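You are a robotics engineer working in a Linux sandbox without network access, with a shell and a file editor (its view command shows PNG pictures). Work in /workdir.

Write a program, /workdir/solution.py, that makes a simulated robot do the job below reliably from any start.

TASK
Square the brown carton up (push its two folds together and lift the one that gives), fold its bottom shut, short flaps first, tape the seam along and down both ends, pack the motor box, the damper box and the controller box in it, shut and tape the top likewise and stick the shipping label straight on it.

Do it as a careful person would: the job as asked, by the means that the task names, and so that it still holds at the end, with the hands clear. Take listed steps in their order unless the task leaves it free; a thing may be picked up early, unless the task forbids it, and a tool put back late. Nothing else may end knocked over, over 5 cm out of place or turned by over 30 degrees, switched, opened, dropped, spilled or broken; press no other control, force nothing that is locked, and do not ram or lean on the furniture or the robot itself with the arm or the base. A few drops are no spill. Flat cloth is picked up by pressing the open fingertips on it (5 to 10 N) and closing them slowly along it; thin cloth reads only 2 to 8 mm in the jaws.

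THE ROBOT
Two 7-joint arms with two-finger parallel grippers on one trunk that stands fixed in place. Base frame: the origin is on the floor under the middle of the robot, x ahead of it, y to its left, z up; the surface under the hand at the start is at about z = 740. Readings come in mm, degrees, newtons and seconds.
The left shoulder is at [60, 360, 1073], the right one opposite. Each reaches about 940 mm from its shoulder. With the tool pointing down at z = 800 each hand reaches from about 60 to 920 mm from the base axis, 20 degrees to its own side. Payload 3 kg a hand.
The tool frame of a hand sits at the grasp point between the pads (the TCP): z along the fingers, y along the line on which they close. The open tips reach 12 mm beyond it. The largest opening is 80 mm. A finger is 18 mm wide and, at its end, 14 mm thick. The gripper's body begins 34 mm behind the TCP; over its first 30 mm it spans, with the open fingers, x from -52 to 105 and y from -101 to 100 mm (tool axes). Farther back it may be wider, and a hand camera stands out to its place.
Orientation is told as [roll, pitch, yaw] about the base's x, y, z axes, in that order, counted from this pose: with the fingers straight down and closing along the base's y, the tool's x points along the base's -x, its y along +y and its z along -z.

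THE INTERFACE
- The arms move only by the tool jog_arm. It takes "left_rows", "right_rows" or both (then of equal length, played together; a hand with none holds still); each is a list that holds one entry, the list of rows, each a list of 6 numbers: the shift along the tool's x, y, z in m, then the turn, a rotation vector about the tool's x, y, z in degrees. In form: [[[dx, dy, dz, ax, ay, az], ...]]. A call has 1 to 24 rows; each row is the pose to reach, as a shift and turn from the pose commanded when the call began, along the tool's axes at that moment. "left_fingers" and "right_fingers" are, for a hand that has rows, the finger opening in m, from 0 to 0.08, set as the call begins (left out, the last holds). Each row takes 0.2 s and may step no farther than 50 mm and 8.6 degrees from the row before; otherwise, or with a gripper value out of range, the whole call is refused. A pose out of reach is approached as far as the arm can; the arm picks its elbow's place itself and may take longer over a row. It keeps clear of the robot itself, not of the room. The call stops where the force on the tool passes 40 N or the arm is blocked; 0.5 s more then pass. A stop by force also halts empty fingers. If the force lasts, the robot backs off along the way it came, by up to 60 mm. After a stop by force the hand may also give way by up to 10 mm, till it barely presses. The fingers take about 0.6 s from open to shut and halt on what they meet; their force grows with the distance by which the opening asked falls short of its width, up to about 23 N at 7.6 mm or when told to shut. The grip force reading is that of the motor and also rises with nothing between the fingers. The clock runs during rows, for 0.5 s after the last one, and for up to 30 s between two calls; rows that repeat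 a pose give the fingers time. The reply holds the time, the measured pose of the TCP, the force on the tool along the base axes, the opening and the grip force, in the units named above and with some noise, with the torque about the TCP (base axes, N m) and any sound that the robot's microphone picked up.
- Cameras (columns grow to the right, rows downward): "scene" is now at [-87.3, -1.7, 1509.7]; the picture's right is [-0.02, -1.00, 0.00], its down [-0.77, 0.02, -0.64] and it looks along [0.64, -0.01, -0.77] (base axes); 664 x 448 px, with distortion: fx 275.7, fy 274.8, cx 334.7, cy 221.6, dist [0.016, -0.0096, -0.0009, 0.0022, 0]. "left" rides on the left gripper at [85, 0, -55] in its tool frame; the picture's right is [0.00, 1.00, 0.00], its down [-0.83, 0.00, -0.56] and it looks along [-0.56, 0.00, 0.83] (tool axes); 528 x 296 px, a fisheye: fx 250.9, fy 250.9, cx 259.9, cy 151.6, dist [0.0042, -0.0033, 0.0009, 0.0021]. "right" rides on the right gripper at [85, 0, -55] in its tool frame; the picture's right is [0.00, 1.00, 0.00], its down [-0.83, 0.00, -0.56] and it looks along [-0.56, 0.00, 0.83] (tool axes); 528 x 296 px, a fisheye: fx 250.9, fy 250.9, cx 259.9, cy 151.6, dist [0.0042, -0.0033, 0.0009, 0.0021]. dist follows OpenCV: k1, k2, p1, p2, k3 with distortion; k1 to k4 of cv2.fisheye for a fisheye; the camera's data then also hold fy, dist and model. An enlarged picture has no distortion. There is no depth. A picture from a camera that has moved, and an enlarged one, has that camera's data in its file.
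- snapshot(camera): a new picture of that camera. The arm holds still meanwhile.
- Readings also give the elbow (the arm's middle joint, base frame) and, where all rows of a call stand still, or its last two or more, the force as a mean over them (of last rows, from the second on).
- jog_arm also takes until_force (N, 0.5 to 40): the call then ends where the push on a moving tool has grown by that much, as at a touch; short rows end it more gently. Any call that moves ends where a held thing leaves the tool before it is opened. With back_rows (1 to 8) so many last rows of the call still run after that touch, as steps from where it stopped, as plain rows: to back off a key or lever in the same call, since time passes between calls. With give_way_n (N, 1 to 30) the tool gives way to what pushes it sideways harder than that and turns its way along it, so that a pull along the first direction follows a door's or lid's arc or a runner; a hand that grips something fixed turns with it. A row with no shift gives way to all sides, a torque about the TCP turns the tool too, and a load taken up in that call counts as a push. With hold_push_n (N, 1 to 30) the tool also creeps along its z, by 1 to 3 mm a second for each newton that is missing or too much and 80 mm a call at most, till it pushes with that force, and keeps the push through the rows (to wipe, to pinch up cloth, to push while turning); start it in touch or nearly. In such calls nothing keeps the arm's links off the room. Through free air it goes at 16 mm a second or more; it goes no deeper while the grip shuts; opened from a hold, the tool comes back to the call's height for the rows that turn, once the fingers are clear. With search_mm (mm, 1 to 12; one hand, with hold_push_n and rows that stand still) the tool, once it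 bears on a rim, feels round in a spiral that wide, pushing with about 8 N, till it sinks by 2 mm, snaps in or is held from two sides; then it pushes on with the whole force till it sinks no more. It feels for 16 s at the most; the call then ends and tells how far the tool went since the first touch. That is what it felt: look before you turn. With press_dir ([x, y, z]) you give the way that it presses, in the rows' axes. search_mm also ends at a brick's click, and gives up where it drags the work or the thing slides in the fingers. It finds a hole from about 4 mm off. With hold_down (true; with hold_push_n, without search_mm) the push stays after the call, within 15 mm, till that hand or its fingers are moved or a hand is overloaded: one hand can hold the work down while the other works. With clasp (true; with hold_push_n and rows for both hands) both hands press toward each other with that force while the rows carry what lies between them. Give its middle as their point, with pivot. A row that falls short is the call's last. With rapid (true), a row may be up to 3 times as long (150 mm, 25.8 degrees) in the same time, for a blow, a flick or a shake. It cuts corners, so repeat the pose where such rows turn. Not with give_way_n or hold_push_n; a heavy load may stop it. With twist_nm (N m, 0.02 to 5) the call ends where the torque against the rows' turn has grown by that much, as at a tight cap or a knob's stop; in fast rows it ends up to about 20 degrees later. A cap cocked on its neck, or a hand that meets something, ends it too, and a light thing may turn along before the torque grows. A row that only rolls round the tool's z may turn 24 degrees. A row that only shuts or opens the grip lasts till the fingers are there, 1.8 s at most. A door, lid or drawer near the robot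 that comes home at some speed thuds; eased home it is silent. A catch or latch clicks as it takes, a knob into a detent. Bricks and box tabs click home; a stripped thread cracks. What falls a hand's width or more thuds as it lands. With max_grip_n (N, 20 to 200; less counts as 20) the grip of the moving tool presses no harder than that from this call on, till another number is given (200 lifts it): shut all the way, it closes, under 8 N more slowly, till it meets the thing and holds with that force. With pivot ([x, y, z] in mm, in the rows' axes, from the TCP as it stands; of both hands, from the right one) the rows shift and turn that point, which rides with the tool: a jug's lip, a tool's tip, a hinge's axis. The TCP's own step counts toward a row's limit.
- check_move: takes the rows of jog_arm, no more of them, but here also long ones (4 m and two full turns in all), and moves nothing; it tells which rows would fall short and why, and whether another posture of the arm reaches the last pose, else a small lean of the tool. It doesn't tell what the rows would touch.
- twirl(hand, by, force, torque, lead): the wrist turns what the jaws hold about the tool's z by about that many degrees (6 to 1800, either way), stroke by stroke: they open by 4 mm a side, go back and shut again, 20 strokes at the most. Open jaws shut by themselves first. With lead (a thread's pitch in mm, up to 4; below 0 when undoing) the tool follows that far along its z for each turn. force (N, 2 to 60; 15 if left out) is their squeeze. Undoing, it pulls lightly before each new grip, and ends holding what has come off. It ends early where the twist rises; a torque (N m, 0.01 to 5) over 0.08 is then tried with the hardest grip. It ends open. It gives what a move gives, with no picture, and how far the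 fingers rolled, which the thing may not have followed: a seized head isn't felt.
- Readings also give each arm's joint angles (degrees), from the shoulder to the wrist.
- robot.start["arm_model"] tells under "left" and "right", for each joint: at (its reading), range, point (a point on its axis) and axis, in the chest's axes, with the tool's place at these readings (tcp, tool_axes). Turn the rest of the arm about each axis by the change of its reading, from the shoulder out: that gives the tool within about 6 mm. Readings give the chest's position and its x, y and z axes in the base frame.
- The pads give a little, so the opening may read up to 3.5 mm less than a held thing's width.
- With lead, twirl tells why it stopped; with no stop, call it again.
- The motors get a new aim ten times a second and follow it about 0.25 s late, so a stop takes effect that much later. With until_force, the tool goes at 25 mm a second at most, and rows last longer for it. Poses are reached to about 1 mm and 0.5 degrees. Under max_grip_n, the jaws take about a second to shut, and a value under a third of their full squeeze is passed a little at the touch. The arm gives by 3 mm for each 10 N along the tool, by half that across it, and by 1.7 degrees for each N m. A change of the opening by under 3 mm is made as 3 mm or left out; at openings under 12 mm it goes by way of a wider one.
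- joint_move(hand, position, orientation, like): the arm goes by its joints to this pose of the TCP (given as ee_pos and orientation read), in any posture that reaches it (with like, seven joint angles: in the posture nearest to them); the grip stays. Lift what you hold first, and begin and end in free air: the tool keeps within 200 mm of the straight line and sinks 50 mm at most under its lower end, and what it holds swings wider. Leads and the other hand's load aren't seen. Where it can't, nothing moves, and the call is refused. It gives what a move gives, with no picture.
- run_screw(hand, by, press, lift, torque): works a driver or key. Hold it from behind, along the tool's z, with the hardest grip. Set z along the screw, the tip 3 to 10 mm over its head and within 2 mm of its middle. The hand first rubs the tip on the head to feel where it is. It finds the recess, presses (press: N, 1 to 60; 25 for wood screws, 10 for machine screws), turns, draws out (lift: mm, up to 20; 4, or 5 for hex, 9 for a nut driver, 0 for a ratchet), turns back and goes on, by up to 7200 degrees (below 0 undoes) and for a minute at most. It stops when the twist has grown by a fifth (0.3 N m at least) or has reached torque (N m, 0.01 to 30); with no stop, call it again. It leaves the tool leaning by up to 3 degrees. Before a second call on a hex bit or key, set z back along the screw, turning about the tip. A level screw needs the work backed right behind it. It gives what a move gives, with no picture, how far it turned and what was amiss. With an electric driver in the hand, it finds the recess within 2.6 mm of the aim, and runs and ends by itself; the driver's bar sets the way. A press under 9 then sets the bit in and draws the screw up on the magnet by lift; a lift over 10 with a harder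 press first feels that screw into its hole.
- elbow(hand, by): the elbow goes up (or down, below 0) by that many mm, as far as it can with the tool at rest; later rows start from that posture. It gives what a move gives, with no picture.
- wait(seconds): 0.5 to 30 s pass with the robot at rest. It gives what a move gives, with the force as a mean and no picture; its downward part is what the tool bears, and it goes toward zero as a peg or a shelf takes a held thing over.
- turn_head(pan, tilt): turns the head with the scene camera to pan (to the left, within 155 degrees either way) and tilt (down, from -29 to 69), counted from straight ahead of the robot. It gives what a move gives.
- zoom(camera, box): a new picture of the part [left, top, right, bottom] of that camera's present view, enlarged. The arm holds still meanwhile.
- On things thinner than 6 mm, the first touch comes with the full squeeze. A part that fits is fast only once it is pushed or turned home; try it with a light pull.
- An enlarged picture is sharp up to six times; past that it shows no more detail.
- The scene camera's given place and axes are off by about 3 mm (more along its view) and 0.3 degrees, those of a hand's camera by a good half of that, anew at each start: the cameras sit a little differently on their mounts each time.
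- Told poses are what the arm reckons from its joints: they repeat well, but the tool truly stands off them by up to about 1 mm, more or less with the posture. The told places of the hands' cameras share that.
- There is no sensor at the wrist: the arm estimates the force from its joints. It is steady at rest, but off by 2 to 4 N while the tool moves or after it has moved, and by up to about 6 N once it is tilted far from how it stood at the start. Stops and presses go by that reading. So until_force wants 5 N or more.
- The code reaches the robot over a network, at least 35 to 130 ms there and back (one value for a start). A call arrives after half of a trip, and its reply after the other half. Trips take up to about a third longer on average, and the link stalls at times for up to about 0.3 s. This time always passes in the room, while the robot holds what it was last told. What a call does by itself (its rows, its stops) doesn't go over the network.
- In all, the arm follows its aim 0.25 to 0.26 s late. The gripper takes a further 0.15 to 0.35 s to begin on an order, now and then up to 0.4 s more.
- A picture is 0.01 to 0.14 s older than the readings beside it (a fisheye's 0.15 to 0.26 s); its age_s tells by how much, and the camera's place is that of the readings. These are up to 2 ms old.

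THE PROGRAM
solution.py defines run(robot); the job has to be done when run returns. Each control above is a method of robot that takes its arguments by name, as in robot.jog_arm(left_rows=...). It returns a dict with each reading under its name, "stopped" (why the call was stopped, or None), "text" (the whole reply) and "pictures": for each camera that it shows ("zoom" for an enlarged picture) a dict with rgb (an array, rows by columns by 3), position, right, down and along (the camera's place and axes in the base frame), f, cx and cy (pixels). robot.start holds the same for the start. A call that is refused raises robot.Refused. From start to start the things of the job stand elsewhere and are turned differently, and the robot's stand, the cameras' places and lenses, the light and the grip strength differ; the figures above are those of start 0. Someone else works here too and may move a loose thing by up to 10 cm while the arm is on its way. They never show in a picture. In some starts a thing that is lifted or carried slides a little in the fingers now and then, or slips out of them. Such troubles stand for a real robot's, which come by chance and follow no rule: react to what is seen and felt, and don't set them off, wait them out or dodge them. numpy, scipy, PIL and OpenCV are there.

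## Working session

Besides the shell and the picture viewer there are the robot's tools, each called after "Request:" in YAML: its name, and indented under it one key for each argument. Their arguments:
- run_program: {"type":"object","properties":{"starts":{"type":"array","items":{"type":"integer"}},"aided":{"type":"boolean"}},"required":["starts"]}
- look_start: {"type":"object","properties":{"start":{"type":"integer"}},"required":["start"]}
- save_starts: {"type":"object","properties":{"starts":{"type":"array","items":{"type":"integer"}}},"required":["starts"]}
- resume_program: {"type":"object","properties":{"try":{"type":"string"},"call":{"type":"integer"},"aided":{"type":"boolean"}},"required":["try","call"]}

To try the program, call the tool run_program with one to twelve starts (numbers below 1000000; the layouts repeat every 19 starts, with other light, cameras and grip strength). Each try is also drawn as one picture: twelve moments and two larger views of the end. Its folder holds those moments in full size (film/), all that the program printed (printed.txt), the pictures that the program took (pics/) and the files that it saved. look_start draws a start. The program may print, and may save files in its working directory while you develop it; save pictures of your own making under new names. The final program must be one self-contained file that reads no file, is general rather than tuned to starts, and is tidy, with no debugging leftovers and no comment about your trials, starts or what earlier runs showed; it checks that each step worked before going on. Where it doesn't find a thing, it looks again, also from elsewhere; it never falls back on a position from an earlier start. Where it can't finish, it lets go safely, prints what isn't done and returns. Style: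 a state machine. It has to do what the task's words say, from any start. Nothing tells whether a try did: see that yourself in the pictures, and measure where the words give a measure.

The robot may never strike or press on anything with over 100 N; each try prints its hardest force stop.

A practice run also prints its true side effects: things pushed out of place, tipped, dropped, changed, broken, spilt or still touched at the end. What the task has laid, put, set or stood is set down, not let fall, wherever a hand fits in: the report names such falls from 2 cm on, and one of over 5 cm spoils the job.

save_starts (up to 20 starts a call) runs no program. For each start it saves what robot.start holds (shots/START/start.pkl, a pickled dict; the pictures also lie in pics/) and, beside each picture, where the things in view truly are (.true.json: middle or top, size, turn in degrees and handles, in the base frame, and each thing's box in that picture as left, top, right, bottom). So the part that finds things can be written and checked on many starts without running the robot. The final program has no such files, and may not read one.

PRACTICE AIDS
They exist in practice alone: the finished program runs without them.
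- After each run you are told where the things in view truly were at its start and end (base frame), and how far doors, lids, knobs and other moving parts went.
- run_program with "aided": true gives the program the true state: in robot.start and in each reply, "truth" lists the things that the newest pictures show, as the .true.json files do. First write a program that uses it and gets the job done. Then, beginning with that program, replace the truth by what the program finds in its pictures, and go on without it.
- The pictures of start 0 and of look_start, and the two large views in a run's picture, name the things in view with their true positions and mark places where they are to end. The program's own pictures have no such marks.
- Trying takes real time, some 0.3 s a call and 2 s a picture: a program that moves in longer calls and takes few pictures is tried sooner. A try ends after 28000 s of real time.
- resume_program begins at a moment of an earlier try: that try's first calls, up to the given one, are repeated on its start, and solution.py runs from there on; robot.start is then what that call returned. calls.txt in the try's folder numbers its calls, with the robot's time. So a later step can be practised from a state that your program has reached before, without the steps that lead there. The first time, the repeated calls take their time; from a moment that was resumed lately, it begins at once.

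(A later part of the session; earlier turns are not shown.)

Request:
run_program:
  starts: [57,58,59,62,64,67,68,69,70,72,74,75]
  aided: true

```text
start 57: the program ran to its end; ended at 976 s after 489 calls; force stops 0; side effects: none; picture: runs/083_start57/film.png
truly, at the start (base frame, mm): brown carton middle [576.0, -64.0, 742.0], turned -103.0 degrees; motor box middle [430.0, 62.0, 765.0], turned 165.0 degrees; brown carton inside top [532.0, -54.0, 818.0], turned -103.0 degrees; damper box middle [417.0, 157.0, 757.0], turned -60.0 degrees; controller box middle [529.0, 243.0, 755.0], turned 60.0 degrees; shipping label middle [680.0, 152.0, 815.0], turned -53.0 degrees; brown carton back wall middle [543.0, -210.0, 751.0], turned to 178.0 degrees (shut 90.0, open 0.0); brown carton back top flap middle [629.0, -230.0, 751.0], turned to 0.0 degrees (shut 90.0, open 0.0); brown carton left wall middle [584.0, -30.0, 748.0], turned to 2.0 degrees (shut 90.0, open 0.0); brown carton back bottom flap middle [456.0, -191.0, 751.0], turned to 0.0 degrees (shut 90.0, open 0.0); brown carton front top flap middle [663.0, -84.0, 742.0], turned to 0.0 degrees (shut 90.0, open 0.0); brown carton left top flap middle [666.0, -48.0, 748.0], turned to 0.0 degrees (shut 90.0, open 0.0); brown carton front bottom flap middle [489.0, -44.0, 742.0], turned to 0.0 degrees (shut 90.0, open 0.0); brown carton left bottom flap middle [501.0, -11.0, 748.0], turned to 0.0 degrees (shut 90.0, open 0.0); carton leaflet middle [846.0, -156.0, 873.0], turned -85.0 degrees; landing cloth middle [495.0, 389.0, 760.0], its own corners [[521.0, 489.0, 741.0], [556.0, 409.0, 756.0], [526.0, 338.0, 782.0], [378.0, 425.0, 741.0]], 23% lying open
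truly, at the end (base frame, mm): brown carton middle [595.0, -188.0, 792.0], turned -155.0 degrees; brown carton inside top [562.0, -119.0, 748.0], turned -155.0 degrees; shipping label middle [535.0, -94.0, 845.0], turned 115.0 degrees; spare motor middle [445.0, 630.0, 763.0], turned -90.0 degrees; red tape gun middle [551.0, -460.0, 769.0], turned 16.0 degrees; lens filter tin middle [445.0, 725.0, 761.0], turned -90.0 degrees; wind meter middle [550.0, 678.0, 760.0], turned -90.0 degrees; spare battery middle [445.0, 820.0, 762.0], turned -90.0 degrees; spare battery middle [550.0, 773.0, 762.0], turned -90.0 degrees; landing cloth middle [495.0, 389.0, 760.0], its own corners [[521.0, 489.0, 741.0], [556.0, 409.0, 756.0], [526.0, 338.0, 782.0], [378.0, 425.0, 741.0]], 23% lying open
truly, parts that move: brown carton back wall turns from 90 (shut) to 0 (open) degrees: 178 at the start, 45 to 178 on the way, 92.5 at the end; brown carton back top flap turns from 90 (shut) to 0 (open) degrees: 0 at the start, -79.8 to 90.4 on the way, 90.4 at the end; brown carton left wall turns from 90 (shut) to 0 (open) degrees: 2 at the start, 2 to 135 on the way, 87.5 at the end; brown carton back bottom flap turns from 90 (shut) to 0 (open) degrees: 0 at the start, -2.2 to 90.3 on the way, 90 at the end; brown carton front top flap turns from 90 (shut) to 0 (open) degrees: 0 at the start, -80.8 to 90.4 on the way, 90.3 at the end; brown carton left top flap turns from 90 (shut) to 0 (open) degrees: 0 at the start, 0 to 158.1 on the way, 92.6 at the end; brown carton front bottom flap turns from 90 (shut) to 0 (open) degrees: 0 at the start, 0 to 90.4 on the way, 90 at the end; brown carton left bottom flap turns from 90 (shut) to 0 (open) degrees: 0 at the start, 0 to 162.8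 on the way, 92.2 at the end
clear_table: stopped in row 4 (right hand): the held thing left the tool; the commanded pose is now the measured one
   reach 263 pack:1817 put_in:1835 right hand out of reach, approached as far as the arm can: row 1
   reach 286 pack:1817 put_in:1835 right hand out of reach, approached as far as the arm can: row 1
   reach 311 pack:1817 put_in:1835 right hand out of reach, approached as far as the arm can: row 1
All done.
calls 489 real 819

start 58: the program ran to its end; ended at 1024 s after 516 calls; force stops 1, the hardest at 40 N; side effects: none; picture: runs/083_start58/film.png
truly, at the start (base frame, mm): brown carton middle [431.0, -106.0, 742.0], turned -86.0 degrees; motor box middle [466.0, 61.0, 765.0], turned -87.0 degrees; brown carton inside top [387.0, -109.0, 818.0], turned -86.0 degrees; damper box middle [433.0, 173.0, 757.0], turned -52.0 degrees; controller box middle [552.0, 187.0, 755.0], turned 121.0 degrees; shipping label middle [674.0, 153.0, 815.0], turned -73.0 degrees; brown carton back top flap middle [529.0, -250.0, 751.0], turned to 0.0 degrees (shut 90.0, open 0.0); landing cloth middle [495.0, 389.0, 760.0], its own corners [[521.0, 489.0, 741.0], [556.0, 409.0, 756.0], [526.0, 338.0, 782.0], [378.0, 425.0, 741.0]], 23% lying open; brown carton back wall middle [440.0, -256.0, 751.0], turned to 178.0 degrees (shut 90.0, open 0.0); brown carton front top flap middle [520.0, -101.0, 742.0], turned to 0.0 degrees (shut 90.0, open 0.0); label feeder middle [699.0, 161.0, 777.0], turned -73.0 degrees; brown carton left top flap middle [514.0, -66.0, 748.0], turned to 0.0 degrees (shut 90.0, open 0.0); brown carton left wall middle [429.0, -71.0, 748.0], turned to 2.0 degrees (shut 90.0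, open 0.0); brown carton back bottom flap middle [352.0, -261.0, 751.0], turned to 0.0 degrees (shut 90.0, open 0.0); carton leaflet middle [793.0, -153.0, 873.0], turned -96.0 degrees; brown carton front bottom flap middle [343.0, -112.0, 742.0], turned to 0.0 degrees (shut 90.0, open 0.0)
truly, at the end (base frame, mm): brown carton middle [517.0, -229.0, 792.0], turned -156.0 degrees; brown carton inside top [486.0, -159.0, 748.0], turned -156.0 degrees; controller box middle [475.0, -136.0, 808.0], turned -67.0 degrees; shipping label middle [471.0, -127.0, 845.0], turned 114.0 degrees; spare motor middle [445.0, 630.0, 763.0], turned -90.0 degrees; lens filter tin middle [445.0, 725.0, 761.0], turned -90.0 degrees; wind meter middle [550.0, 678.0, 760.0], turned -90.0 degrees; red tape gun middle [597.0, -474.0, 769.0], turned 2.0 degrees; brown carton front top flap middle [501.0, -194.0, 843.0], turned to 90.3 degrees (shut 90.0, open 0.0); brown carton right top flap middle [415.0, -188.0, 838.0], turned to 92.4 degrees (shut 90.0, open 0.0); spare battery middle [445.0, 820.0, 762.0], turned -90.0 degrees; spare battery middle [550.0, 773.0, 762.0], turned -90.0 degrees; landing cloth middle [495.0, 389.0, 760.0], its own corners [[521.0, 489.0, 741.0], [556.0, 409.0, 756.0], [526.0, 338.0, 782.0], [378.0, 425.0, 741.0]], 23% lying open; brown carton right wall middle [380.0, -205.0, 792.0], turned to 87.5 degrees (shut 90.0, open 0.0)
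truly, parts that move: brown carton back top flap turns from 90 (shut) to 0 (open) degrees: 0 at the start, -79.8 to 90.4 on the way, 90.3 at the end; brown carton back wall turns from 90 (shut) to 0 (open) degrees: 178 at the start, 45 to 178 on the way, 92.5 at the end; brown carton front top flap turns from 90 (shut) to 0 (open) degrees: 0 at the start, -80.4 to 90.4 on the way, 90.3 at the end; brown carton left top flap turns from 90 (shut) to 0 (open) degrees: 0 at the start, 0 to 159 on the way, 93.1 at the end; brown carton left wall turns from 90 (shut) to 0 (open) degrees: 2 at the start, 2 to 135 on the way, 87.5 at the end; brown carton back bottom flap turns from 90 (shut) to 0 (open) degrees: 0 at the start, -2.2 to 90.4 on the way, 90 at the end; brown carton front bottom flap turns from 90 (shut) to 0 (open) degrees: 0 at the start, 0 to 90.4 on the way, 90 at the end; brown carton left bottom flap turns from 90 (shut) to 0 (open) degrees: 0 at the start, 0 to 158.3 on the way, 89.8 at the end
clear_table: stopped in row 5 (right hand): the force on the tool changed by as much as was asked; the commanded pose now lies on the row's line, as far along as the tool got
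slide_carton: stopped in row 3 (right hand): the force on the tool passed its limit at 40 N (the readings are from after the stop); the commanded pose is now the measured one
   reach 290 pack:1817 put_in:1835 right hand out of reach, approached as far as the arm can: row 1
   reach 314 pack:1817 put_in:1835 right hand out of reach, approached as far as the arm can: row 1
   reach 338 pack:1817 put_in:1835 right hand out of reach, approached as far as the arm can: row 1
All done.
calls 516 real 839

start 59: the program ran to its end; ended at 497 s after 245 calls; force stops 0; side effects: none; picture: runs/083_start59/film.png
truly, at the start (base frame, mm): brown carton middle [423.0, -188.0, 742.0], turned -91.0 degrees; motor box middle [383.0, -15.0, 765.0], turned -86.0 degrees; brown carton inside top [379.0, -188.0, 818.0], turned -91.0 degrees; damper box middle [543.0, -23.0, 757.0], turned 125.0 degrees; controller box middle [412.0, 149.0, 755.0], turned 49.0 degrees; shipping label middle [595.0, 102.0, 815.0], turned -96.0 degrees; label feeder middle [621.0, 100.0, 777.0], turned -96.0 degrees; brown carton back wall middle [421.0, -338.0, 751.0], turned to 178.0 degrees (shut 90.0, open 0.0); brown carton back top flap middle [509.0, -340.0, 751.0], turned to 0.0 degrees (shut 90.0, open 0.0); outgoing parcel middle [845.0, 95.0, 775.0], turned -86.0 degrees; brown carton back bottom flap middle [332.0, -337.0, 751.0], turned to 0.0 degrees (shut 90.0, open 0.0); brown carton front top flap middle [512.0, -190.0, 742.0], turned to 0.0 degrees (shut 90.0, open 0.0); brown carton left wall middle [424.0, -153.0, 748.0], turned to 2.0 degrees (shut 90.0, open 0.0); brown carton left top flap middle [509.0, -155.0, 748.0], turned to 0.0 degrees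 (shut 90.0, open 0.0); brown carton front bottom flap middle [335.0, -187.0, 742.0], turned to 0.0 degrees (shut 90.0, open 0.0); brown carton left bottom flap middle [339.0, -152.0, 748.0], turned to 0.0 degrees (shut 90.0, open 0.0)
truly, at the end (base frame, mm): brown carton middle [542.0, -315.0, 792.0], turned -172.0 degrees; motor box middle [520.0, -196.0, 769.0], turned 98.0 degrees; brown carton inside top [531.0, -239.0, 748.0], turned -172.0 degrees; damper box middle [600.0, -18.0, 757.0], turned 124.0 degrees; controller box middle [412.0, 149.0, 755.0], turned 49.0 degrees; shipping label middle [595.0, 102.0, 815.0], turned -96.0 degrees; brown carton back top flap middle [511.0, -140.0, 873.0], turned to -38.7 degrees (shut 90.0, open 0.0); brown carton front top flap middle [545.0, -339.0, 873.0], turned to -38.7 degrees (shut 90.0, open 0.0); brown carton right top flap middle [418.0, -255.0, 877.0], turned to 0.0 degrees (shut 90.0, open 0.0); brown carton left top flap middle [639.0, -224.0, 877.0], turned to 0.0 degrees (shut 90.0, open 0.0); brown carton back wall middle [515.0, -164.0, 792.0], turned to 92.5 degrees (shut 90.0, open 0.0); brown carton right wall middle [417.0, -255.0, 792.0], turned to 87.5 degrees (shut 90.0, open 0.0); brown carton left wall middle [639.0, -224.0, 792.0], turned to 87.5 degrees (shut 90.0, open 0.0); red tape gun middle [519.0, -563.0, 769.0], turned 6.0 degrees; brown carton back bottom flap middle [520.0, -202.0, 742.0], turned to 90.2 degrees (shut 90.0, open 0.0); brown carton front bottom flap middle [537.0, -277.0, 742.0], turned to 90.3 degrees (shut 90.0, open 0.0)
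truly, parts that move: brown carton back wall turns from 90 (shut) to 0 (open) degrees: 178 at the start, 45 to 178 on the way, 92.5 at the end; brown carton back top flap turns from 90 (shut) to 0 (open) degrees: 0 at the start, -80 to 3.7 on the way, -38.7 at the end; brown carton back bottom flap turns from 90 (shut) to 0 (open) degrees: 0 at the start, -2.1 to 90.3 on the way, 90.2 at the end; brown carton front top flap turns from 90 (shut) to 0 (open) degrees: 0 at the start, -80 to 2.3 on the way, -38.7 at the end; brown carton left wall turns from 90 (shut) to 0 (open) degrees: 2 at the start, 2 to 135 on the way, 87.5 at the end; brown carton left top flap turns from 90 (shut) to 0 (open) degrees: 0 at the start, 0 to 0 on the way, 0 at the end; brown carton front bottom flap turns from 90 (shut) to 0 (open) degrees: 0 at the start, 0 to 90.4 on the way, 90.3 at the end; brown carton left bottom flap turns from 90 (shut) to 0 (open) degrees: 0 at the start, 0 to 159.7 on the way, 90.5 at the end
clear_table: the damper box is not in the hand
   reach 219 pack:1817 put_in:1835 right hand out of reach, approached as far as the arm can: row 1
pack: a box is hemmed in
pack: a box is hemmed in
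pack: a box is hemmed in
too much trouble 245
calls 245 real 484

start 62: the program ran to its end; ended at 811 s after 428 calls; force stops 0; side effects: none; picture: runs/083_start62/film.png
truly, at the start (base frame, mm): brown carton middle [605.0, -264.0, 742.0], turned -85.0 degrees; motor box middle [489.0, -48.0, 765.0], turned 121.0 degrees; brown carton inside top [561.0, -268.0, 818.0], turned -85.0 degrees; damper box middle [478.0, 47.0, 757.0], turned 40.0 degrees; controller box middle [583.0, 98.0, 755.0], turned 84.0 degrees; shipping label middle [697.0, -33.0, 815.0], turned -106.0 degrees; landing cloth middle [545.0, 239.0, 760.0], its own corners [[571.0, 339.0, 741.0], [606.0, 260.0, 756.0], [576.0, 188.0, 782.0], [428.0, 276.0, 741.0]], 23% lying open; brown carton back bottom flap middle [529.0, -421.0, 751.0], turned to 0.0 degrees (shut 90.0, open 0.0); brown carton front bottom flap middle [517.0, -272.0, 742.0], turned to 0.0 degrees (shut 90.0, open 0.0); brown carton left bottom flap middle [518.0, -236.0, 748.0], turned to 0.0 degrees (shut 90.0, open 0.0); label feeder middle [723.0, -40.0, 777.0], turned -106.0 degrees; brown carton back wall middle [618.0, -414.0, 751.0], turned to 178.0 degrees (shut 90.0, open 0.0); brown carton left wall middle [603.0, -229.0, 748.0], turned to 2.0 degrees (shut 90.0, open 0.0); brown carton back top flap middle [706.0, -406.0, 751.0], turned to 0.0 degrees (shut 90.0, open 0.0); brown carton front top flap middle [694.0, -257.0, 742.0], turned to 0.0 degrees (shut 90.0, open 0.0); brown carton left top flap middle [687.0, -222.0, 748.0], turned to 0.0 degrees (shut 90.0, open 0.0)
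truly, at the end (base frame, mm): brown carton middle [566.0, -356.0, 866.0], turned 15.0 degrees; motor box middle [684.0, 102.0, 765.0], turned 46.0 degrees; brown carton inside top [545.0, -282.0, 911.0], turned 15.0 degrees; damper box middle [459.0, -572.0, 757.0], turned 45.0 degrees; controller box middle [583.0, 98.0, 755.0], turned 84.0 degrees; shipping label middle [697.0, -33.0, 815.0], turned -106.0 degrees; brown carton left bottom flap middle [478.0, -302.0, 911.0], turned to 93.2 degrees (shut 90.0, open 0.0); brown carton front bottom flap middle [555.0, -319.0, 917.0], turned to 90.3 degrees (shut 90.0, open 0.0); brown carton left wall middle [440.0, -310.0, 866.0], turned to 87.4 degrees (shut 90.0, open 0.0); brown carton back bottom flap middle [541.0, -243.0, 917.0], turned to 90.3 degrees (shut 90.0, open 0.0); brown carton right bottom flap middle [619.0, -260.0, 912.0], turned to 91.9 degrees (shut 90.0, open 0.0); lens filter tin middle [495.0, 575.0, 761.0], turned -90.0 degrees; spare battery middle [495.0, 670.0, 762.0], turned -90.0 degrees; brown carton left top flap middle [440.0, -310.0, 782.0], turned to 0.0 degrees (shut 90.0, open 0.0); spare motor middle [495.0, 480.0, 763.0], turned -90.0 degrees; brown carton front top flap middle [565.0, -355.0, 778.0], turned to 1.4 degrees (shut 90.0, open 0.0)
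truly, parts that move: brown carton back bottom flap turns from 90 (shut) to 0 (open) degrees: 0 at the start, -2 to 90.4 on the way, 90.3 at the end; brown carton front bottom flap turns from 90 (shut) to 0 (open) degrees: 0 at the start, 0 to 90.4 on the way, 90.3 at the end; brown carton left bottom flap turns from 90 (shut) to 0 (open) degrees: 0 at the start, 0 to 158.8 on the way, 93.2 at the end; brown carton back wall turns from 90 (shut) to 0 (open) degrees: 178 at the start, 45 to 178 on the way, 92.6 at the end; brown carton left wall turns from 90 (shut) to 0 (open) degrees: 2 at the start, 2 to 135 on the way, 87.4 at the end; brown carton back top flap turns from 90 (shut) to 0 (open) degrees: 0 at the start, -0.3 to 2.7 on the way, 0.4 at the end; brown carton front top flap turns from 90 (shut) to 0 (open) degrees: 0 at the start, -2.3 to 2.2 on the way, 1.4 at the end; brown carton left top flap turns from 90 (shut) to 0 (open) degrees: 0 at the start, 0 to 0 on the way, 0 at the end
tape: the tape has gaps
tape: the tape has gaps
tape: the tape has gaps
tape: the tape has gaps
too much trouble 428
calls 428 real 776

start 64: the program ran to its end; ended at 959 s after 485 calls; force stops 0; side effects: none; picture: runs/083_start64/film.png
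truly, at the start (base frame, mm): brown carton middle [513.0, -38.0, 742.0], turned -83.0 degrees; motor box middle [548.0, 139.0, 765.0], turned 103.0 degrees; brown carton inside top [468.0, -43.0, 818.0], turned -83.0 degrees; damper box middle [426.0, 315.0, 757.0], turned -177.0 degrees; controller box middle [436.0, 162.0, 755.0], turned -165.0 degrees; shipping label middle [637.0, 178.0, 815.0], turned -85.0 degrees; label feeder middle [663.0, 181.0, 777.0], turned -85.0 degrees; brown carton back top flap middle [618.0, -177.0, 751.0], turned to 0.0 degrees (shut 90.0, open 0.0); landing cloth middle [495.0, 439.0, 760.0], its own corners [[521.0, 539.0, 741.0], [556.0, 460.0, 756.0], [526.0, 388.0, 782.0], [378.0, 476.0, 741.0]], 23% lying open; brown carton back wall middle [530.0, -187.0, 751.0], turned to 178.0 degrees (shut 90.0, open 0.0); red tape gun middle [599.0, -371.0, 769.0], turned 4.0 degrees; brown carton back bottom flap middle [441.0, -197.0, 751.0], turned to 0.0 degrees (shut 90.0, open 0.0); carton leaflet middle [865.0, -70.0, 873.0], turned -90.0 degrees; brown carton front top flap middle [601.0, -28.0, 742.0], turned to 0.0 degrees (shut 90.0, open 0.0); brown carton left top flap middle [593.0, 7.0, 748.0], turned to 0.0 degrees (shut 90.0, open 0.0); brown carton left wall middle [509.0, -3.0, 748.0], turned to 2.0 degrees (shut 90.0, open 0.0)
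truly, at the end (base frame, mm): brown carton middle [562.0, -142.0, 792.0], turned -160.0 degrees; brown carton inside top [537.0, -70.0, 748.0], turned -160.0 degrees; shipping label middle [512.0, -41.0, 845.0], turned 109.0 degrees; spare motor middle [445.0, 680.0, 763.0], turned -90.0 degrees; lens filter tin middle [445.0, 775.0, 761.0], turned -90.0 degrees; landing cloth middle [495.0, 439.0, 760.0], its own corners [[521.0, 539.0, 741.0], [556.0, 460.0, 756.0], [526.0, 388.0, 782.0], [378.0, 476.0, 741.0]], 23% lying open; wind meter middle [550.0, 728.0, 760.0], turned -90.0 degrees; red tape gun middle [599.0, -373.0, 769.0], turned 3.0 degrees
truly, parts that move: brown carton back top flap turns from 90 (shut) to 0 (open) degrees: 0 at the start, -80.5 to 90.4 on the way, 90.3 at the end; brown carton back wall turns from 90 (shut) to 0 (open) degrees: 178 at the start, 45 to 178 on the way, 92.5 at the end; brown carton back bottom flap turns from 90 (shut) to 0 (open) degrees: 0 at the start, -2.3 to 90.3 on the way, 90 at the end; brown carton front top flap turns from 90 (shut) to 0 (open) degrees: 0 at the start, -80.7 to 90.4 on the way, 90.3 at the end; brown carton left top flap turns from 90 (shut) to 0 (open) degrees: 0 at the start, 0 to 157 on the way, 91.9 at the end; brown carton left wall turns from 90 (shut) to 0 (open) degrees: 2 at the start, 2 to 135 on the way, 87.5 at the end; brown carton right bottom flap turns from 90 (shut) to 0 (open) degrees: -0 at the start, -0 to 152.6 on the way, 89.7 at the end; brown carton front bottom flap turns from 90 (shut) to 0 (open) degrees: 0 at the start, 0 to 90.3 on the way, 90 at the end
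   reach 245 pack:1817 put_in:1835 right hand out of reach, approached as far as the arm can: row 1
   reach 283 pack:1817 put_in:1835 right hand out of reach, approached as far as the arm can: row 1
   reach 306 pack:1817 put_in:1835 right hand out of reach, approached as far as the arm can: row 1
   reach 459 lay_label:1869 left hand out of reach, approached as far as the arm can: row 1 (row 1: joint 7 at its end (1 is at the shoulder); short by 15.0 mm and 0.0 degrees)
lay_label: a pose was out of reach
All done.
calls 485 real 797

start 67: the program ran to its end; ended at 914 s after 477 calls; force stops 0; side effects: none; picture: runs/083_start67/film.png
truly, at the start (base frame, mm): brown carton middle [612.0, -234.0, 742.0], turned -74.0 degrees; motor box middle [476.0, -3.0, 765.0], turned -20.0 degrees; brown carton inside top [569.0, -246.0, 818.0], turned -74.0 degrees; damper box middle [389.0, 149.0, 757.0], turned -12.0 degrees; controller box middle [486.0, 114.0, 755.0], turned 130.0 degrees; shipping label middle [615.0, 37.0, 815.0], turned -87.0 degrees; brown carton front bottom flap middle [526.0, -258.0, 742.0], turned to 0.0 degrees (shut 90.0, open 0.0); brown carton left bottom flap middle [520.0, -223.0, 748.0], turned to 0.0 degrees (shut 90.0, open 0.0); label feeder middle [641.0, 38.0, 777.0], turned -87.0 degrees; brown carton back bottom flap middle [567.0, -403.0, 751.0], turned to 0.0 degrees (shut 90.0, open 0.0); brown carton left wall middle [602.0, -200.0, 748.0], turned to 2.0 degrees (shut 90.0, open 0.0); landing cloth middle [495.0, 289.0, 760.0], its own corners [[521.0, 389.0, 741.0], [556.0, 310.0, 756.0], [526.0, 238.0, 782.0], [378.0, 326.0, 741.0]], 23% lying open; brown carton back wall middle [652.0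, -378.0, 751.0], turned to 178.0 degrees (shut 90.0, open 0.0); brown carton left top flap middle [684.0, -177.0, 748.0], turned to 0.0 degrees (shut 90.0, open 0.0); brown carton front top flap middle [697.0, -210.0, 742.0], turned to 0.0 degrees (shut 90.0, open 0.0); brown carton back top flap middle [738.0, -354.0, 751.0], turned to 0.0 degrees (shut 90.0, open 0.0)
truly, at the end (base frame, mm): brown carton middle [572.0, -311.0, 792.0], turned -161.0 degrees; motor box middle [527.0, -196.0, 768.0], turned -161.0 degrees; damper box middle [548.0, -259.0, 761.0], turned -162.0 degrees; controller box middle [533.0, -212.0, 808.0], turned -71.0 degrees; shipping label middle [526.0, -208.0, 845.0], turned 109.0 degrees; lens filter tin middle [445.0, 625.0, 761.0], turned -90.0 degrees; brown carton right top flap middle [473.0, -263.0, 838.0], turned to 92.4 degrees (shut 90.0, open 0.0); spare motor middle [445.0, 530.0, 763.0], turned -90.0 degrees; brown carton front top flap middle [559.0, -275.0, 843.0], turned to 90.3 degrees (shut 90.0, open 0.0); spare battery middle [445.0, 720.0, 762.0], turned -90.0 degrees; wind meter middle [550.0, 578.0, 760.0], turned -90.0 degrees; brown carton right wall middle [438.0, -277.0, 792.0], turned to 87.5 degrees (shut 90.0, open 0.0); spare battery middle [550.0, 673.0, 762.0], turned -90.0 degrees; red tape gun middle [561.0, -628.0, 769.0], turned 1.0 degrees; brown carton back top flap middle [528.0, -205.0, 843.0], turned to 90.3 degrees (shut 90.0, open 0.0); brown carton left top flap middle [613.0, -217.0, 837.0], turned to 93.1 degrees (shut 90.0, open 0.0)
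truly, parts that move: brown carton front bottom flap turns from 90 (shut) to 0 (open) degrees: 0 at the start, 0 to 90.3 on the way, 90 at the end; brown carton left bottom flap turns from 90 (shut) to 0 (open) degrees: 0 at the start, 0 to 153.8 on the way, 89.7 at the end; brown carton back bottom flap turns from 90 (shut) to 0 (open) degrees: 0 at the start, -2.1 to 90.4 on the way, 90 at the end; brown carton left wall turns from 90 (shut) to 0 (open) degrees: 2 at the start, 2 to 135 on the way, 87.5 at the end; brown carton back wall turns from 90 (shut) to 0 (open) degrees: 178 at the start, 45 to 178 on the way, 92.5 at the end; brown carton left top flap turns from 90 (shut) to 0 (open) degrees: 0 at the start, 0 to 158.7 on the way, 93.1 at the end; brown carton front top flap turns from 90 (shut) to 0 (open) degrees: 0 at the start, -80.2 to 90.4 on the way, 90.3 at the end; brown carton back top flap turns from 90 (shut) to 0 (open) degrees: 0 at the start, -79 to 90.4 on the way, 90.3 at the end
clear_table: stopped in row 4 (left hand): the held thing left the tool; the commanded pose is now the measured one
   reach 251 pack:1817 put_in:1835 right hand out of reach, approached as far as the arm can: row 1
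   reach 275 pack:1817 put_in:1835 right hand out of reach, approached as far as the arm can: row 1
   reach 299 pack:1817 put_in:1835 right hand out of reach, approached as far as the arm can: row 1
All done.
calls 477 real 782

start 68: the program ran to its end; ended at 586 s after 296 calls; force stops 0; side effects: ship label is still touched; picture: runs/083_start68/film.png
truly, at the start (base frame, mm): brown carton middle [595.0, -272.0, 742.0], turned -94.0 degrees; motor box middle [498.0, 40.0, 765.0], turned 14.0 degrees; brown carton inside top [550.0, -269.0, 818.0], turned -94.0 degrees; damper box middle [607.0, 142.0, 757.0], turned -35.0 degrees; controller box middle [580.0, -63.0, 755.0], turned 157.0 degrees; shipping label middle [733.0, 71.0, 815.0], turned -83.0 degrees; brown carton back wall middle [584.0, -422.0, 751.0], turned to 178.0 degrees (shut 90.0, open 0.0); brown carton back bottom flap middle [495.0, -415.0, 751.0], turned to 0.0 degrees (shut 90.0, open 0.0); brown carton left wall middle [597.0, -237.0, 748.0], turned to 2.0 degrees (shut 90.0, open 0.0); brown carton front bottom flap middle [506.0, -266.0, 742.0], turned to 0.0 degrees (shut 90.0, open 0.0); brown carton left bottom flap middle [513.0, -231.0, 748.0], turned to 0.0 degrees (shut 90.0, open 0.0); brown carton back top flap middle [672.0, -429.0, 751.0], turned to 0.0 degrees (shut 90.0, open 0.0); brown carton front top flap middle [683.0, -279.0, 742.0], turned to 0.0 degrees (shut 90.0, open 0.0); brown carton left top flap middle [682.0, -244.0, 748.0], turned to 0.0 degrees (shut 90.0, open 0.0); label feeder middle [759.0, 75.0, 777.0], turned -83.0 degrees; landing cloth middle [595.0, 289.0, 760.0], its own corners [[621.0, 389.0, 741.0], [656.0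, 310.0, 756.0], [626.0, 238.0, 782.0], [478.0, 326.0, 741.0]], 23% lying open
truly, at the end (base frame, mm): brown carton middle [613.0, -355.0, 792.0], turned -172.0 degrees; brown carton inside top [603.0, -279.0, 748.0], turned -172.0 degrees; damper box middle [607.0, 142.0, 757.0], turned -35.0 degrees; controller box middle [589.0, -38.0, 755.0], turned 158.0 degrees; shipping label middle [733.0, 71.0, 815.0], turned -83.0 degrees; landing cloth middle [595.0, 289.0, 760.0], its own corners [[621.0, 389.0, 741.0], [656.0, 310.0, 756.0], [626.0, 238.0, 782.0], [478.0, 326.0, 741.0]], 23% lying open; label feeder middle [759.0, 75.0, 777.0], turned -83.0 degrees; brown carton back wall middle [586.0, -204.0, 792.0], turned to 92.5 degrees (shut 90.0, open 0.0); brown carton back bottom flap middle [591.0, -242.0, 742.0], turned to 90.2 degrees (shut 90.0, open 0.0); lens filter tin middle [545.0, 625.0, 761.0], turned -90.0 degrees; spare motor middle [545.0, 530.0, 763.0], turned -90.0 degrees; outgoing parcel middle [995.0, 95.0, 775.0], turned -86.0 degrees; brown carton left bottom flap middle [673.0, -271.0, 746.0], turned to 89.9 degrees (shut 90.0, open 0.0); brown carton left wall middle [710.0, -264.0, 792.0], turned to 87.5 degrees (shut 90.0, open 0.0); spare battery middle [545.0, 720.0, 762.0], turned -90.0 degrees; brown carton left top flap middle [710.0, -264.0, 877.0], turned to 0.0 degrees (shut 90.0, open 0.0)
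truly, parts that move: brown carton back wall turns from 90 (shut) to 0 (open) degrees: 178 at the start, 45 to 178 on the way, 92.5 at the end; brown carton back bottom flap turns from 90 (shut) to 0 (open) degrees: 0 at the start, -2.1 to 90.4 on the way, 90.2 at the end; brown carton left wall turns from 90 (shut) to 0 (open) degrees: 2 at the start, 2 to 135 on the way, 87.5 at the end; brown carton front bottom flap turns from 90 (shut) to 0 (open) degrees: 0 at the start, 0 to 90.4 on the way, 90.2 at the end; brown carton left bottom flap turns from 90 (shut) to 0 (open) degrees: 0 at the start, 0 to 156.9 on the way, 89.9 at the end; brown carton back top flap turns from 90 (shut) to 0 (open) degrees: 0 at the start, -79.5 to 2.8 on the way, -38.5 at the end; brown carton front top flap turns from 90 (shut) to 0 (open) degrees: 0 at the start, -80.9 to 2.1 on the way, -39.2 at the end; brown carton left top flap turns from 90 (shut) to 0 (open) degrees: 0 at the start, 0 to 0 on the way, 0 at the end
   reach 236 pack:1817 put_in:1835 right hand out of reach, approached as far as the arm can: row 1
pack: stopped in row 7 (left hand): the force on the tool changed by as much as was asked; the commanded pose now lies on the row's line, as far along as the tool got
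pack: stopped in row 7 (left hand): the force on the tool changed by as much as was asked; the commanded pose now lies on the row's line, as far along as the tool got
pack: stopped in row 7 (left hand): the force on the tool changed by as much as was asked; the commanded pose now lies on the row's line, as far along as the tool got
pack: stopped in row 5 (right hand): the force on the tool changed by as much as was asked; the commanded pose now lies on the row's line, as far along as the tool got
too much trouble 296
calls 296 real 480

start 69: the program crashed; ended at 566 s after 280 calls; force stops 0; side effects: none; picture: runs/083_start69/film.png
truly, at the start (base frame, mm): brown carton middle [598.0, -212.0, 742.0], turned -140.0 degrees; motor box middle [392.0, -155.0, 765.0], turned -166.0 degrees; brown carton inside top [570.0, -177.0, 818.0], turned -140.0 degrees; damper box middle [426.0, 98.0, 757.0], turned -112.0 degrees; controller box middle [551.0, 109.0, 755.0], turned 107.0 degrees; shipping label middle [667.0, 78.0, 815.0], turned -56.0 degrees; label feeder middle [688.0, 92.0, 777.0], turned -56.0 degrees; brown carton back wall middle [483.0, -307.0, 751.0], turned to 178.0 degrees (shut 90.0, open 0.0); brown carton right bottom flap middle [401.0, -264.0, 744.0], turned to -0.0 degrees (shut 90.0, open 0.0); brown carton back bottom flap middle [426.0, -239.0, 751.0], turned to 0.0 degrees (shut 90.0, open 0.0); brown carton back top flap middle [539.0, -376.0, 751.0], turned to 0.0 degrees (shut 90.0, open 0.0); landing cloth middle [495.0, 289.0, 760.0], its own corners [[521.0, 389.0, 741.0], [556.0, 310.0, 756.0], [526.0, 238.0, 782.0], [378.0, 326.0, 741.0]], 23% lying open; brown carton front bottom flap middle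 [542.0, -143.0, 742.0], turned to 0.0 degrees (shut 90.0, open 0.0); brown carton left wall middle [625.0, -190.0, 748.0], turned to 2.0 degrees (shut 90.0, open 0.0); brown carton front top flap middle [655.0, -280.0, 742.0], turned to 0.0 degrees (shut 90.0, open 0.0); brown carton left bottom flap middle [571.0, -124.0, 748.0], turned to 0.0 degrees (shut 90.0, open 0.0)
truly, at the end (base frame, mm): brown carton middle [595.0, -297.0, 792.0], turned -172.0 degrees; motor box middle [576.0, -180.0, 769.0], turned 8.0 degrees; brown carton inside top [585.0, -221.0, 748.0], turned -172.0 degrees; damper box middle [407.0, 102.0, 757.0], turned 180.0 degrees; controller box middle [480.0, 79.0, 755.0], turned 110.0 degrees; shipping label middle [667.0, 78.0, 815.0], turned -56.0 degrees; brown carton back top flap middle [565.0, -122.0, 873.0], turned to -38.8 degrees (shut 90.0, open 0.0); brown carton front top flap middle [599.0, -321.0, 873.0], turned to -39.1 degrees (shut 90.0, open 0.0); brown carton right top flap middle [471.0, -237.0, 877.0], turned to 0.1 degrees (shut 90.0, open 0.0); brown carton left top flap middle [693.0, -206.0, 877.0], turned to 0.0 degrees (shut 90.0, open 0.0); brown carton back wall middle [568.0, -146.0, 792.0], turned to 92.5 degrees (shut 90.0, open 0.0); brown carton right wall middle [471.0, -237.0, 792.0], turned to 87.5 degrees (shut 90.0, open 0.0); brown carton left wall middle [693.0, -206.0, 792.0], turned to 87.5 degrees (shut 90.0, open 0.0); brown carton back bottom flap middle [573.0, -184.0, 742.0], turned to 90.2 degrees (shut 90.0, open 0.0); brown carton front bottom flap middle [590.0, -259.0, 742.0], turned to 90.3 degrees (shut 90.0, open 0.0); label feeder middle [688.0, 92.0, 777.0], turned -56.0 degrees
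truly, parts that move: brown carton back wall turns from 90 (shut) to 0 (open) degrees: 178 at the start, 45 to 178 on the way, 92.5 at the end; brown carton right bottom flap turns from 90 (shut) to 0 (open) degrees: -0 at the start, -0 to 155.6 on the way, 90 at the end; brown carton back bottom flap turns from 90 (shut) to 0 (open) degrees: 0 at the start, -2.1 to 90.3 on the way, 90.2 at the end; brown carton back top flap turns from 90 (shut) to 0 (open) degrees: 0 at the start, -79.8 to 4.2 on the way, -38.8 at the end; brown carton front bottom flap turns from 90 (shut) to 0 (open) degrees: 0 at the start, 0 to 90.4 on the way, 90.3 at the end; brown carton left wall turns from 90 (shut) to 0 (open) degrees: 2 at the start, 2 to 135 on the way, 87.5 at the end; brown carton front top flap turns from 90 (shut) to 0 (open) degrees: 0 at the start, -80.2 to 1.5 on the way, -39.1 at the end; brown carton left bottom flap turns from 90 (shut) to 0 (open) degrees: 0 at the start, 0 to 161.2 on the way, 91.6 at the end
elf.nudge(best[0][2], room)
           ~~~~~~~~~~^^^^^^^^^^^^^^^^^^
  File "solution.py", line 1501, in nudge
    return self.park(others, np.vstack([room, lane]))
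           ~~~~~~~~~^^^^^^^^^^^^^^^^^^^^^^^^^^^^^^^^^
  File "solution.py", line 1454, in park
    return self.nudge(best[0][2], room)
           ~~~~~~~~~~^^^^^^^^^^^^^^^^^^
  File "solution.py", line 1496, in nudge
    hand, hold, start, goal = choose_raking(self.things[name], self.bench, things)
                              ~~~~~~~~~~~~~^^^^^^^^^^^^^^^^^^^^^^^^^^^^^^^^^^^^^^^
  File "solution.py", line 852, in choose_raking
    for start, goal in sorted(pushes, key=lambda push: -min(12, jaw_room(push[1]))):
                       ~~~~~~^^^^^^^^^^^^^^^^^^^^^^^^^^^^^^^^^^^^^^^^^^^^^^^^^^^^^^
  File "solution.py", line 852, in <lambda>
    for start, goal in sorted(pushes, key=lambda push: -min(12, jaw_room(push[1]))):
                                                                ~~~~~~~~^^^^^^^^^
  File "solution.py", line 847, in jaw_room
    return max(clearance(hand_points(pose, jaw_opening(box)), things) for pose in grips)
  File "solution.py", line 847, in <genexpr>
    return max(clearance(hand_points(pose, jaw_opening(box)), things) for pose in grips)
               ~~~~~~~~~^^^^^^^^^^^^^^^^^^^^^^^^^^^^^^^^^^^^^^^^^^^^^
  File "solution.py", line 367, in clearance
    return min((block.distance(points) for thing in things for block in thing.blocks()), default=999)
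  File "solution.py", line 367, in <genexpr>
    return min((block.distance(points) for thing in things for block in thing.blocks()), default=999)
                                                                        ~~~~~~~~~~~~^^
  File "solution.py", line 344, in blocks
    slope = [self.leaflet.part(100 + 0.64 * (height - 54), 0, 200, self.leaflet.width, height)
             ~~~~~~~~~~~~~~~~~^^^^^^^^^^^^^^^^^^^^^^^^^^^^^^^^^^^^^^^^^^^^^^^^^^^^^^^^^^^^^^^^
  File "solution.py", line 184, in part
    return Block(*self.at(along, across)[:2], self.yaw, *size)
                  ~~~~~~~^^^^^^^^^^^^^^^
  File "solution.py", line 177, in at
    return np.array([self.x, self.y, TABLE + up]) + along * self.e + across * self.n
                                                            ^^^^^^
  File "solution.py", line 170, in e
    return heading(self.yaw)
  File "solution.py", line 46, in heading
    return np.array([cos(angle), sin(angle), 0.0])
                     ~~~^^^^^^^
RecursionError: maximum recursion depth exceeded

start 70: the program ran to its end; ended at 975 s after 513 calls; force stops 0; side effects: none; picture: runs/083_start70/film.png
truly, at the start (base frame, mm): brown carton middle [713.0, -237.0, 742.0], turned -137.0 degrees; motor box middle [486.0, -31.0, 765.0], turned 13.0 degrees; brown carton inside top [682.0, -204.0, 818.0], turned -137.0 degrees; damper box middle [485.0, 60.0, 757.0], turned -35.0 degrees; controller box middle [604.0, 16.0, 755.0], turned -109.0 degrees; shipping label middle [740.0, 5.0, 815.0], turned -90.0 degrees; landing cloth middle [595.0, 239.0, 760.0], its own corners [[621.0, 339.0, 741.0], [656.0, 260.0, 756.0], [626.0, 188.0, 782.0], [478.0, 276.0, 741.0]], 23% lying open; label feeder middle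 [766.0, 5.0, 777.0], turned -90.0 degrees; brown carton back bottom flap middle [542.0, -273.0, 751.0], turned to 0.0 degrees (shut 90.0, open 0.0); brown carton right bottom flap middle [519.0, -300.0, 744.0], turned to -0.0 degrees (shut 90.0, open 0.0); brown carton back wall middle [602.0, -339.0, 751.0], turned to 178.0 degrees (shut 90.0, open 0.0); brown carton back top flap middle [662.0, -404.0, 751.0], turned to 0.0 degrees (shut 90.0, open 0.0); brown carton front bottom flap middle [652.0, -172.0, 742.0], turned to 0.0 degrees (shut 90.0, open 0.0); brown carton left bottom flap middle [681.0, -151.0, 748.0], turned to 0.0 degrees (shut 90.0, open 0.0); brown carton left wall middle [738.0, -214.0, 748.0], turned to 2.0 degrees (shut 90.0, open 0.0); brown carton front top flap middle [773.0, -303.0, 742.0], turned to 0.0 degrees (shut 90.0, open 0.0)
truly, at the end (base frame, mm): brown carton middle [622.0, -355.0, 792.0], turned -166.0 degrees; brown carton inside top [604.0, -281.0, 748.0], turned -166.0 degrees; controller box middle [596.0, -261.0, 808.0], turned -76.0 degrees; shipping label middle [593.0, -253.0, 845.0], turned 104.0 degrees; brown carton right top flap middle [529.0, -298.0, 838.0], turned to 91.3 degrees (shut 90.0, open 0.0); brown carton front top flap middle [613.0, -318.0, 843.0], turned to 90.3 degrees (shut 90.0, open 0.0); brown carton right wall middle [492.0, -309.0, 792.0], turned to 87.5 degrees (shut 90.0, open 0.0); lens filter tin middle [545.0, 575.0, 761.0], turned -90.0 degrees; spare battery middle [545.0, 670.0, 762.0], turned -90.0 degrees; brown carton back top flap middle [588.0, -245.0, 843.0], turned to 90.3 degrees (shut 90.0, open 0.0); spare motor middle [545.0, 480.0, 763.0], turned -90.0 degrees; brown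 carton right bottom flap middle [529.0, -298.0, 745.0], turned to 89.7 degrees (shut 90.0, open 0.0); brown carton left top flap middle [673.0, -265.0, 837.0], turned to 93.8 degrees (shut 90.0, open 0.0); spare battery middle [650.0, 623.0, 762.0], turned -90.0 degrees; red tape gun middle [647.0, -630.0, 769.0], turned 4.0 degrees; wind meter middle [650.0, 528.0, 760.0], turned -90.0 degrees
truly, parts that move: brown carton back bottom flap turns from 90 (shut) to 0 (open) degrees: 0 at the start, -2.2 to 90.4 on the way, 90 at the end; brown carton right bottom flap turns from 90 (shut) to 0 (open) degrees: -0 at the start, -0 to 157.1 on the way, 89.7 at the end; brown carton back wall turns from 90 (shut) to 0 (open) degrees: 178 at the start, 45 to 178 on the way, 92.5 at the end; brown carton back top flap turns from 90 (shut) to 0 (open) degrees: 0 at the start, -78.7 to 90.3 on the way, 90.3 at the end; brown carton front bottom flap turns from 90 (shut) to 0 (open) degrees: 0 at the start, 0 to 90.5 on the way, 90 at the end; brown carton left bottom flap turns from 90 (shut) to 0 (open) degrees: 0 at the start, 0 to 159.4 on the way, 90.4 at the end; brown carton left wall turns from 90 (shut) to 0 (open) degrees: 2 at the start, 2 to 135 on the way, 87.5 at the end; brown carton front top flap turns from 90 (shut) to 0 (open) degrees: 0 at the start, -80.5 to 90.4 on the way, 90.3 at the end
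   reach 270 pack:1817 put_in:1835 right hand out of reach, approached as far as the arm can: row 1
   reach 294 pack:1817 put_in:1835 right hand out of reach, approached as far as the arm can: row 1
pack: stopped in row 5 (right hand): the held thing left the tool; the commanded pose is now the measured one
   reach 335 pack:1817 put_in:1835 right hand out of reach, approached as far as the arm can: row 1
All done.
calls 513 real 815

start 72: the program ran to its end; ended at 1010 s after 501 calls; force stops 1, the hardest at 40 N; side effects: none; picture: runs/083_start72/film.png
truly, at the start (base frame, mm): brown carton middle [723.0, -158.0, 742.0], turned -93.0 degrees; motor box middle [499.0, -25.0, 765.0], turned -103.0 degrees; brown carton inside top [678.0, -156.0, 818.0], turned -93.0 degrees; damper box middle [505.0, 151.0, 757.0], turned 55.0 degrees; controller box middle [609.0, 59.0, 755.0], turned -88.0 degrees; shipping label middle [767.0, 56.0, 815.0], turned -85.0 degrees; brown carton back bottom flap middle [627.0, -304.0, 751.0], turned to 0.0 degrees (shut 90.0, open 0.0); brown carton front bottom flap middle [634.0, -154.0, 742.0], turned to 0.0 degrees (shut 90.0, open 0.0); brown carton back wall middle [716.0, -308.0, 751.0], turned to 178.0 degrees (shut 90.0, open 0.0); brown carton left bottom flap middle [639.0, -119.0, 748.0], turned to 0.0 degrees (shut 90.0, open 0.0); landing cloth middle [595.0, 289.0, 760.0], its own corners [[621.0, 389.0, 741.0], [656.0, 309.0, 756.0], [626.0, 238.0, 782.0], [478.0, 325.0, 741.0]], 23% lying open; brown carton left wall middle [724.0, -123.0, 748.0], turned to 2.0 degrees (shut 90.0, open 0.0); brown carton back top flap middle [805.0, -312.0, 751.0], turned to 0.0 degrees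 (shut 90.0, open 0.0); brown carton front top flap middle [811.0, -162.0, 742.0], turned to 0.0 degrees (shut 90.0, open 0.0); brown carton left top flap middle [809.0, -127.0, 748.0], turned to 0.0 degrees (shut 90.0, open 0.0); label feeder middle [793.0, 58.0, 777.0], turned -85.0 degrees
truly, at the end (base frame, mm): brown carton middle [607.0, -294.0, 792.0], turned -161.0 degrees; brown carton inside top [582.0, -221.0, 748.0], turned -161.0 degrees; controller box middle [570.0, -198.0, 808.0], turned 108.0 degrees; shipping label middle [563.0, -191.0, 845.0], turned 108.0 degrees; brown carton right top flap middle [509.0, -245.0, 838.0], turned to 91.5 degrees (shut 90.0, open 0.0); lens filter tin middle [545.0, 625.0, 761.0], turned -90.0 degrees; spare motor middle [545.0, 530.0, 763.0], turned -90.0 degrees; brown carton front top flap middle [595.0, -258.0, 843.0], turned to 90.3 degrees (shut 90.0, open 0.0); spare battery middle [545.0, 720.0, 762.0], turned -90.0 degrees; brown carton right wall middle [473.0, -258.0, 792.0], turned to 87.5 degrees (shut 90.0, open 0.0); red tape gun middle [656.0, -577.0, 769.0], turned 10.0 degrees; brown carton back top flap middle [564.0, -187.0, 843.0], turned to 90.3 degrees (shut 90.0, open 0.0); wind meter middle [650.0, 578.0, 760.0], turned -90.0 degrees; spare battery middle [650.0, 673.0, 762.0], turned -90.0 degrees
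truly, parts that move: brown carton back bottom flap turns from 90 (shut) to 0 (open) degrees: 0 at the start, -2 to 90.4 on the way, 90 at the end; brown carton front bottom flap turns from 90 (shut) to 0 (open) degrees: 0 at the start, 0 to 90.4 on the way, 90 at the end; brown carton back wall turns from 90 (shut) to 0 (open) degrees: 178 at the start, 45 to 178 on the way, 92.5 at the end; brown carton left bottom flap turns from 90 (shut) to 0 (open) degrees: 0 at the start, 0 to 159.7 on the way, 90.6 at the end; brown carton left wall turns from 90 (shut) to 0 (open) degrees: 2 at the start, 2 to 135 on the way, 87.5 at the end; brown carton back top flap turns from 90 (shut) to 0 (open) degrees: 0 at the start, -79.4 to 90.4 on the way, 90.3 at the end; brown carton front top flap turns from 90 (shut) to 0 (open) degrees: 0 at the start, -79.5 to 90.4 on the way, 90.3 at the end; brown carton left top flap turns from 90 (shut) to 0 (open) degrees: 0 at the start, 0 to 159.3 on the way, 93.4 at the end
   reach 243 pack:1817 put_in:1835 right hand out of reach, approached as far as the arm can: row 1
   reach 266 pack:1817 put_in:1835 right hand out of reach, approached as far as the arm can: row 1
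   reach 304 pack:1817 put_in:1835 right hand out of reach, approached as far as the arm can: row 1
lay_label: stopped in row 1 (right hand): the force on the tool passed its limit at 40 N (the readings are from after the stop); the commanded pose is now the measured one
All done.
calls 501 real 802

start 74: the program ran to its end; ended at 578 s after 308 calls; force stops 0; side effects: ship carton back bottom is still touched; ship carton front bottom is still touched; ship gun is still touched; picture: runs/083_start74/film.png
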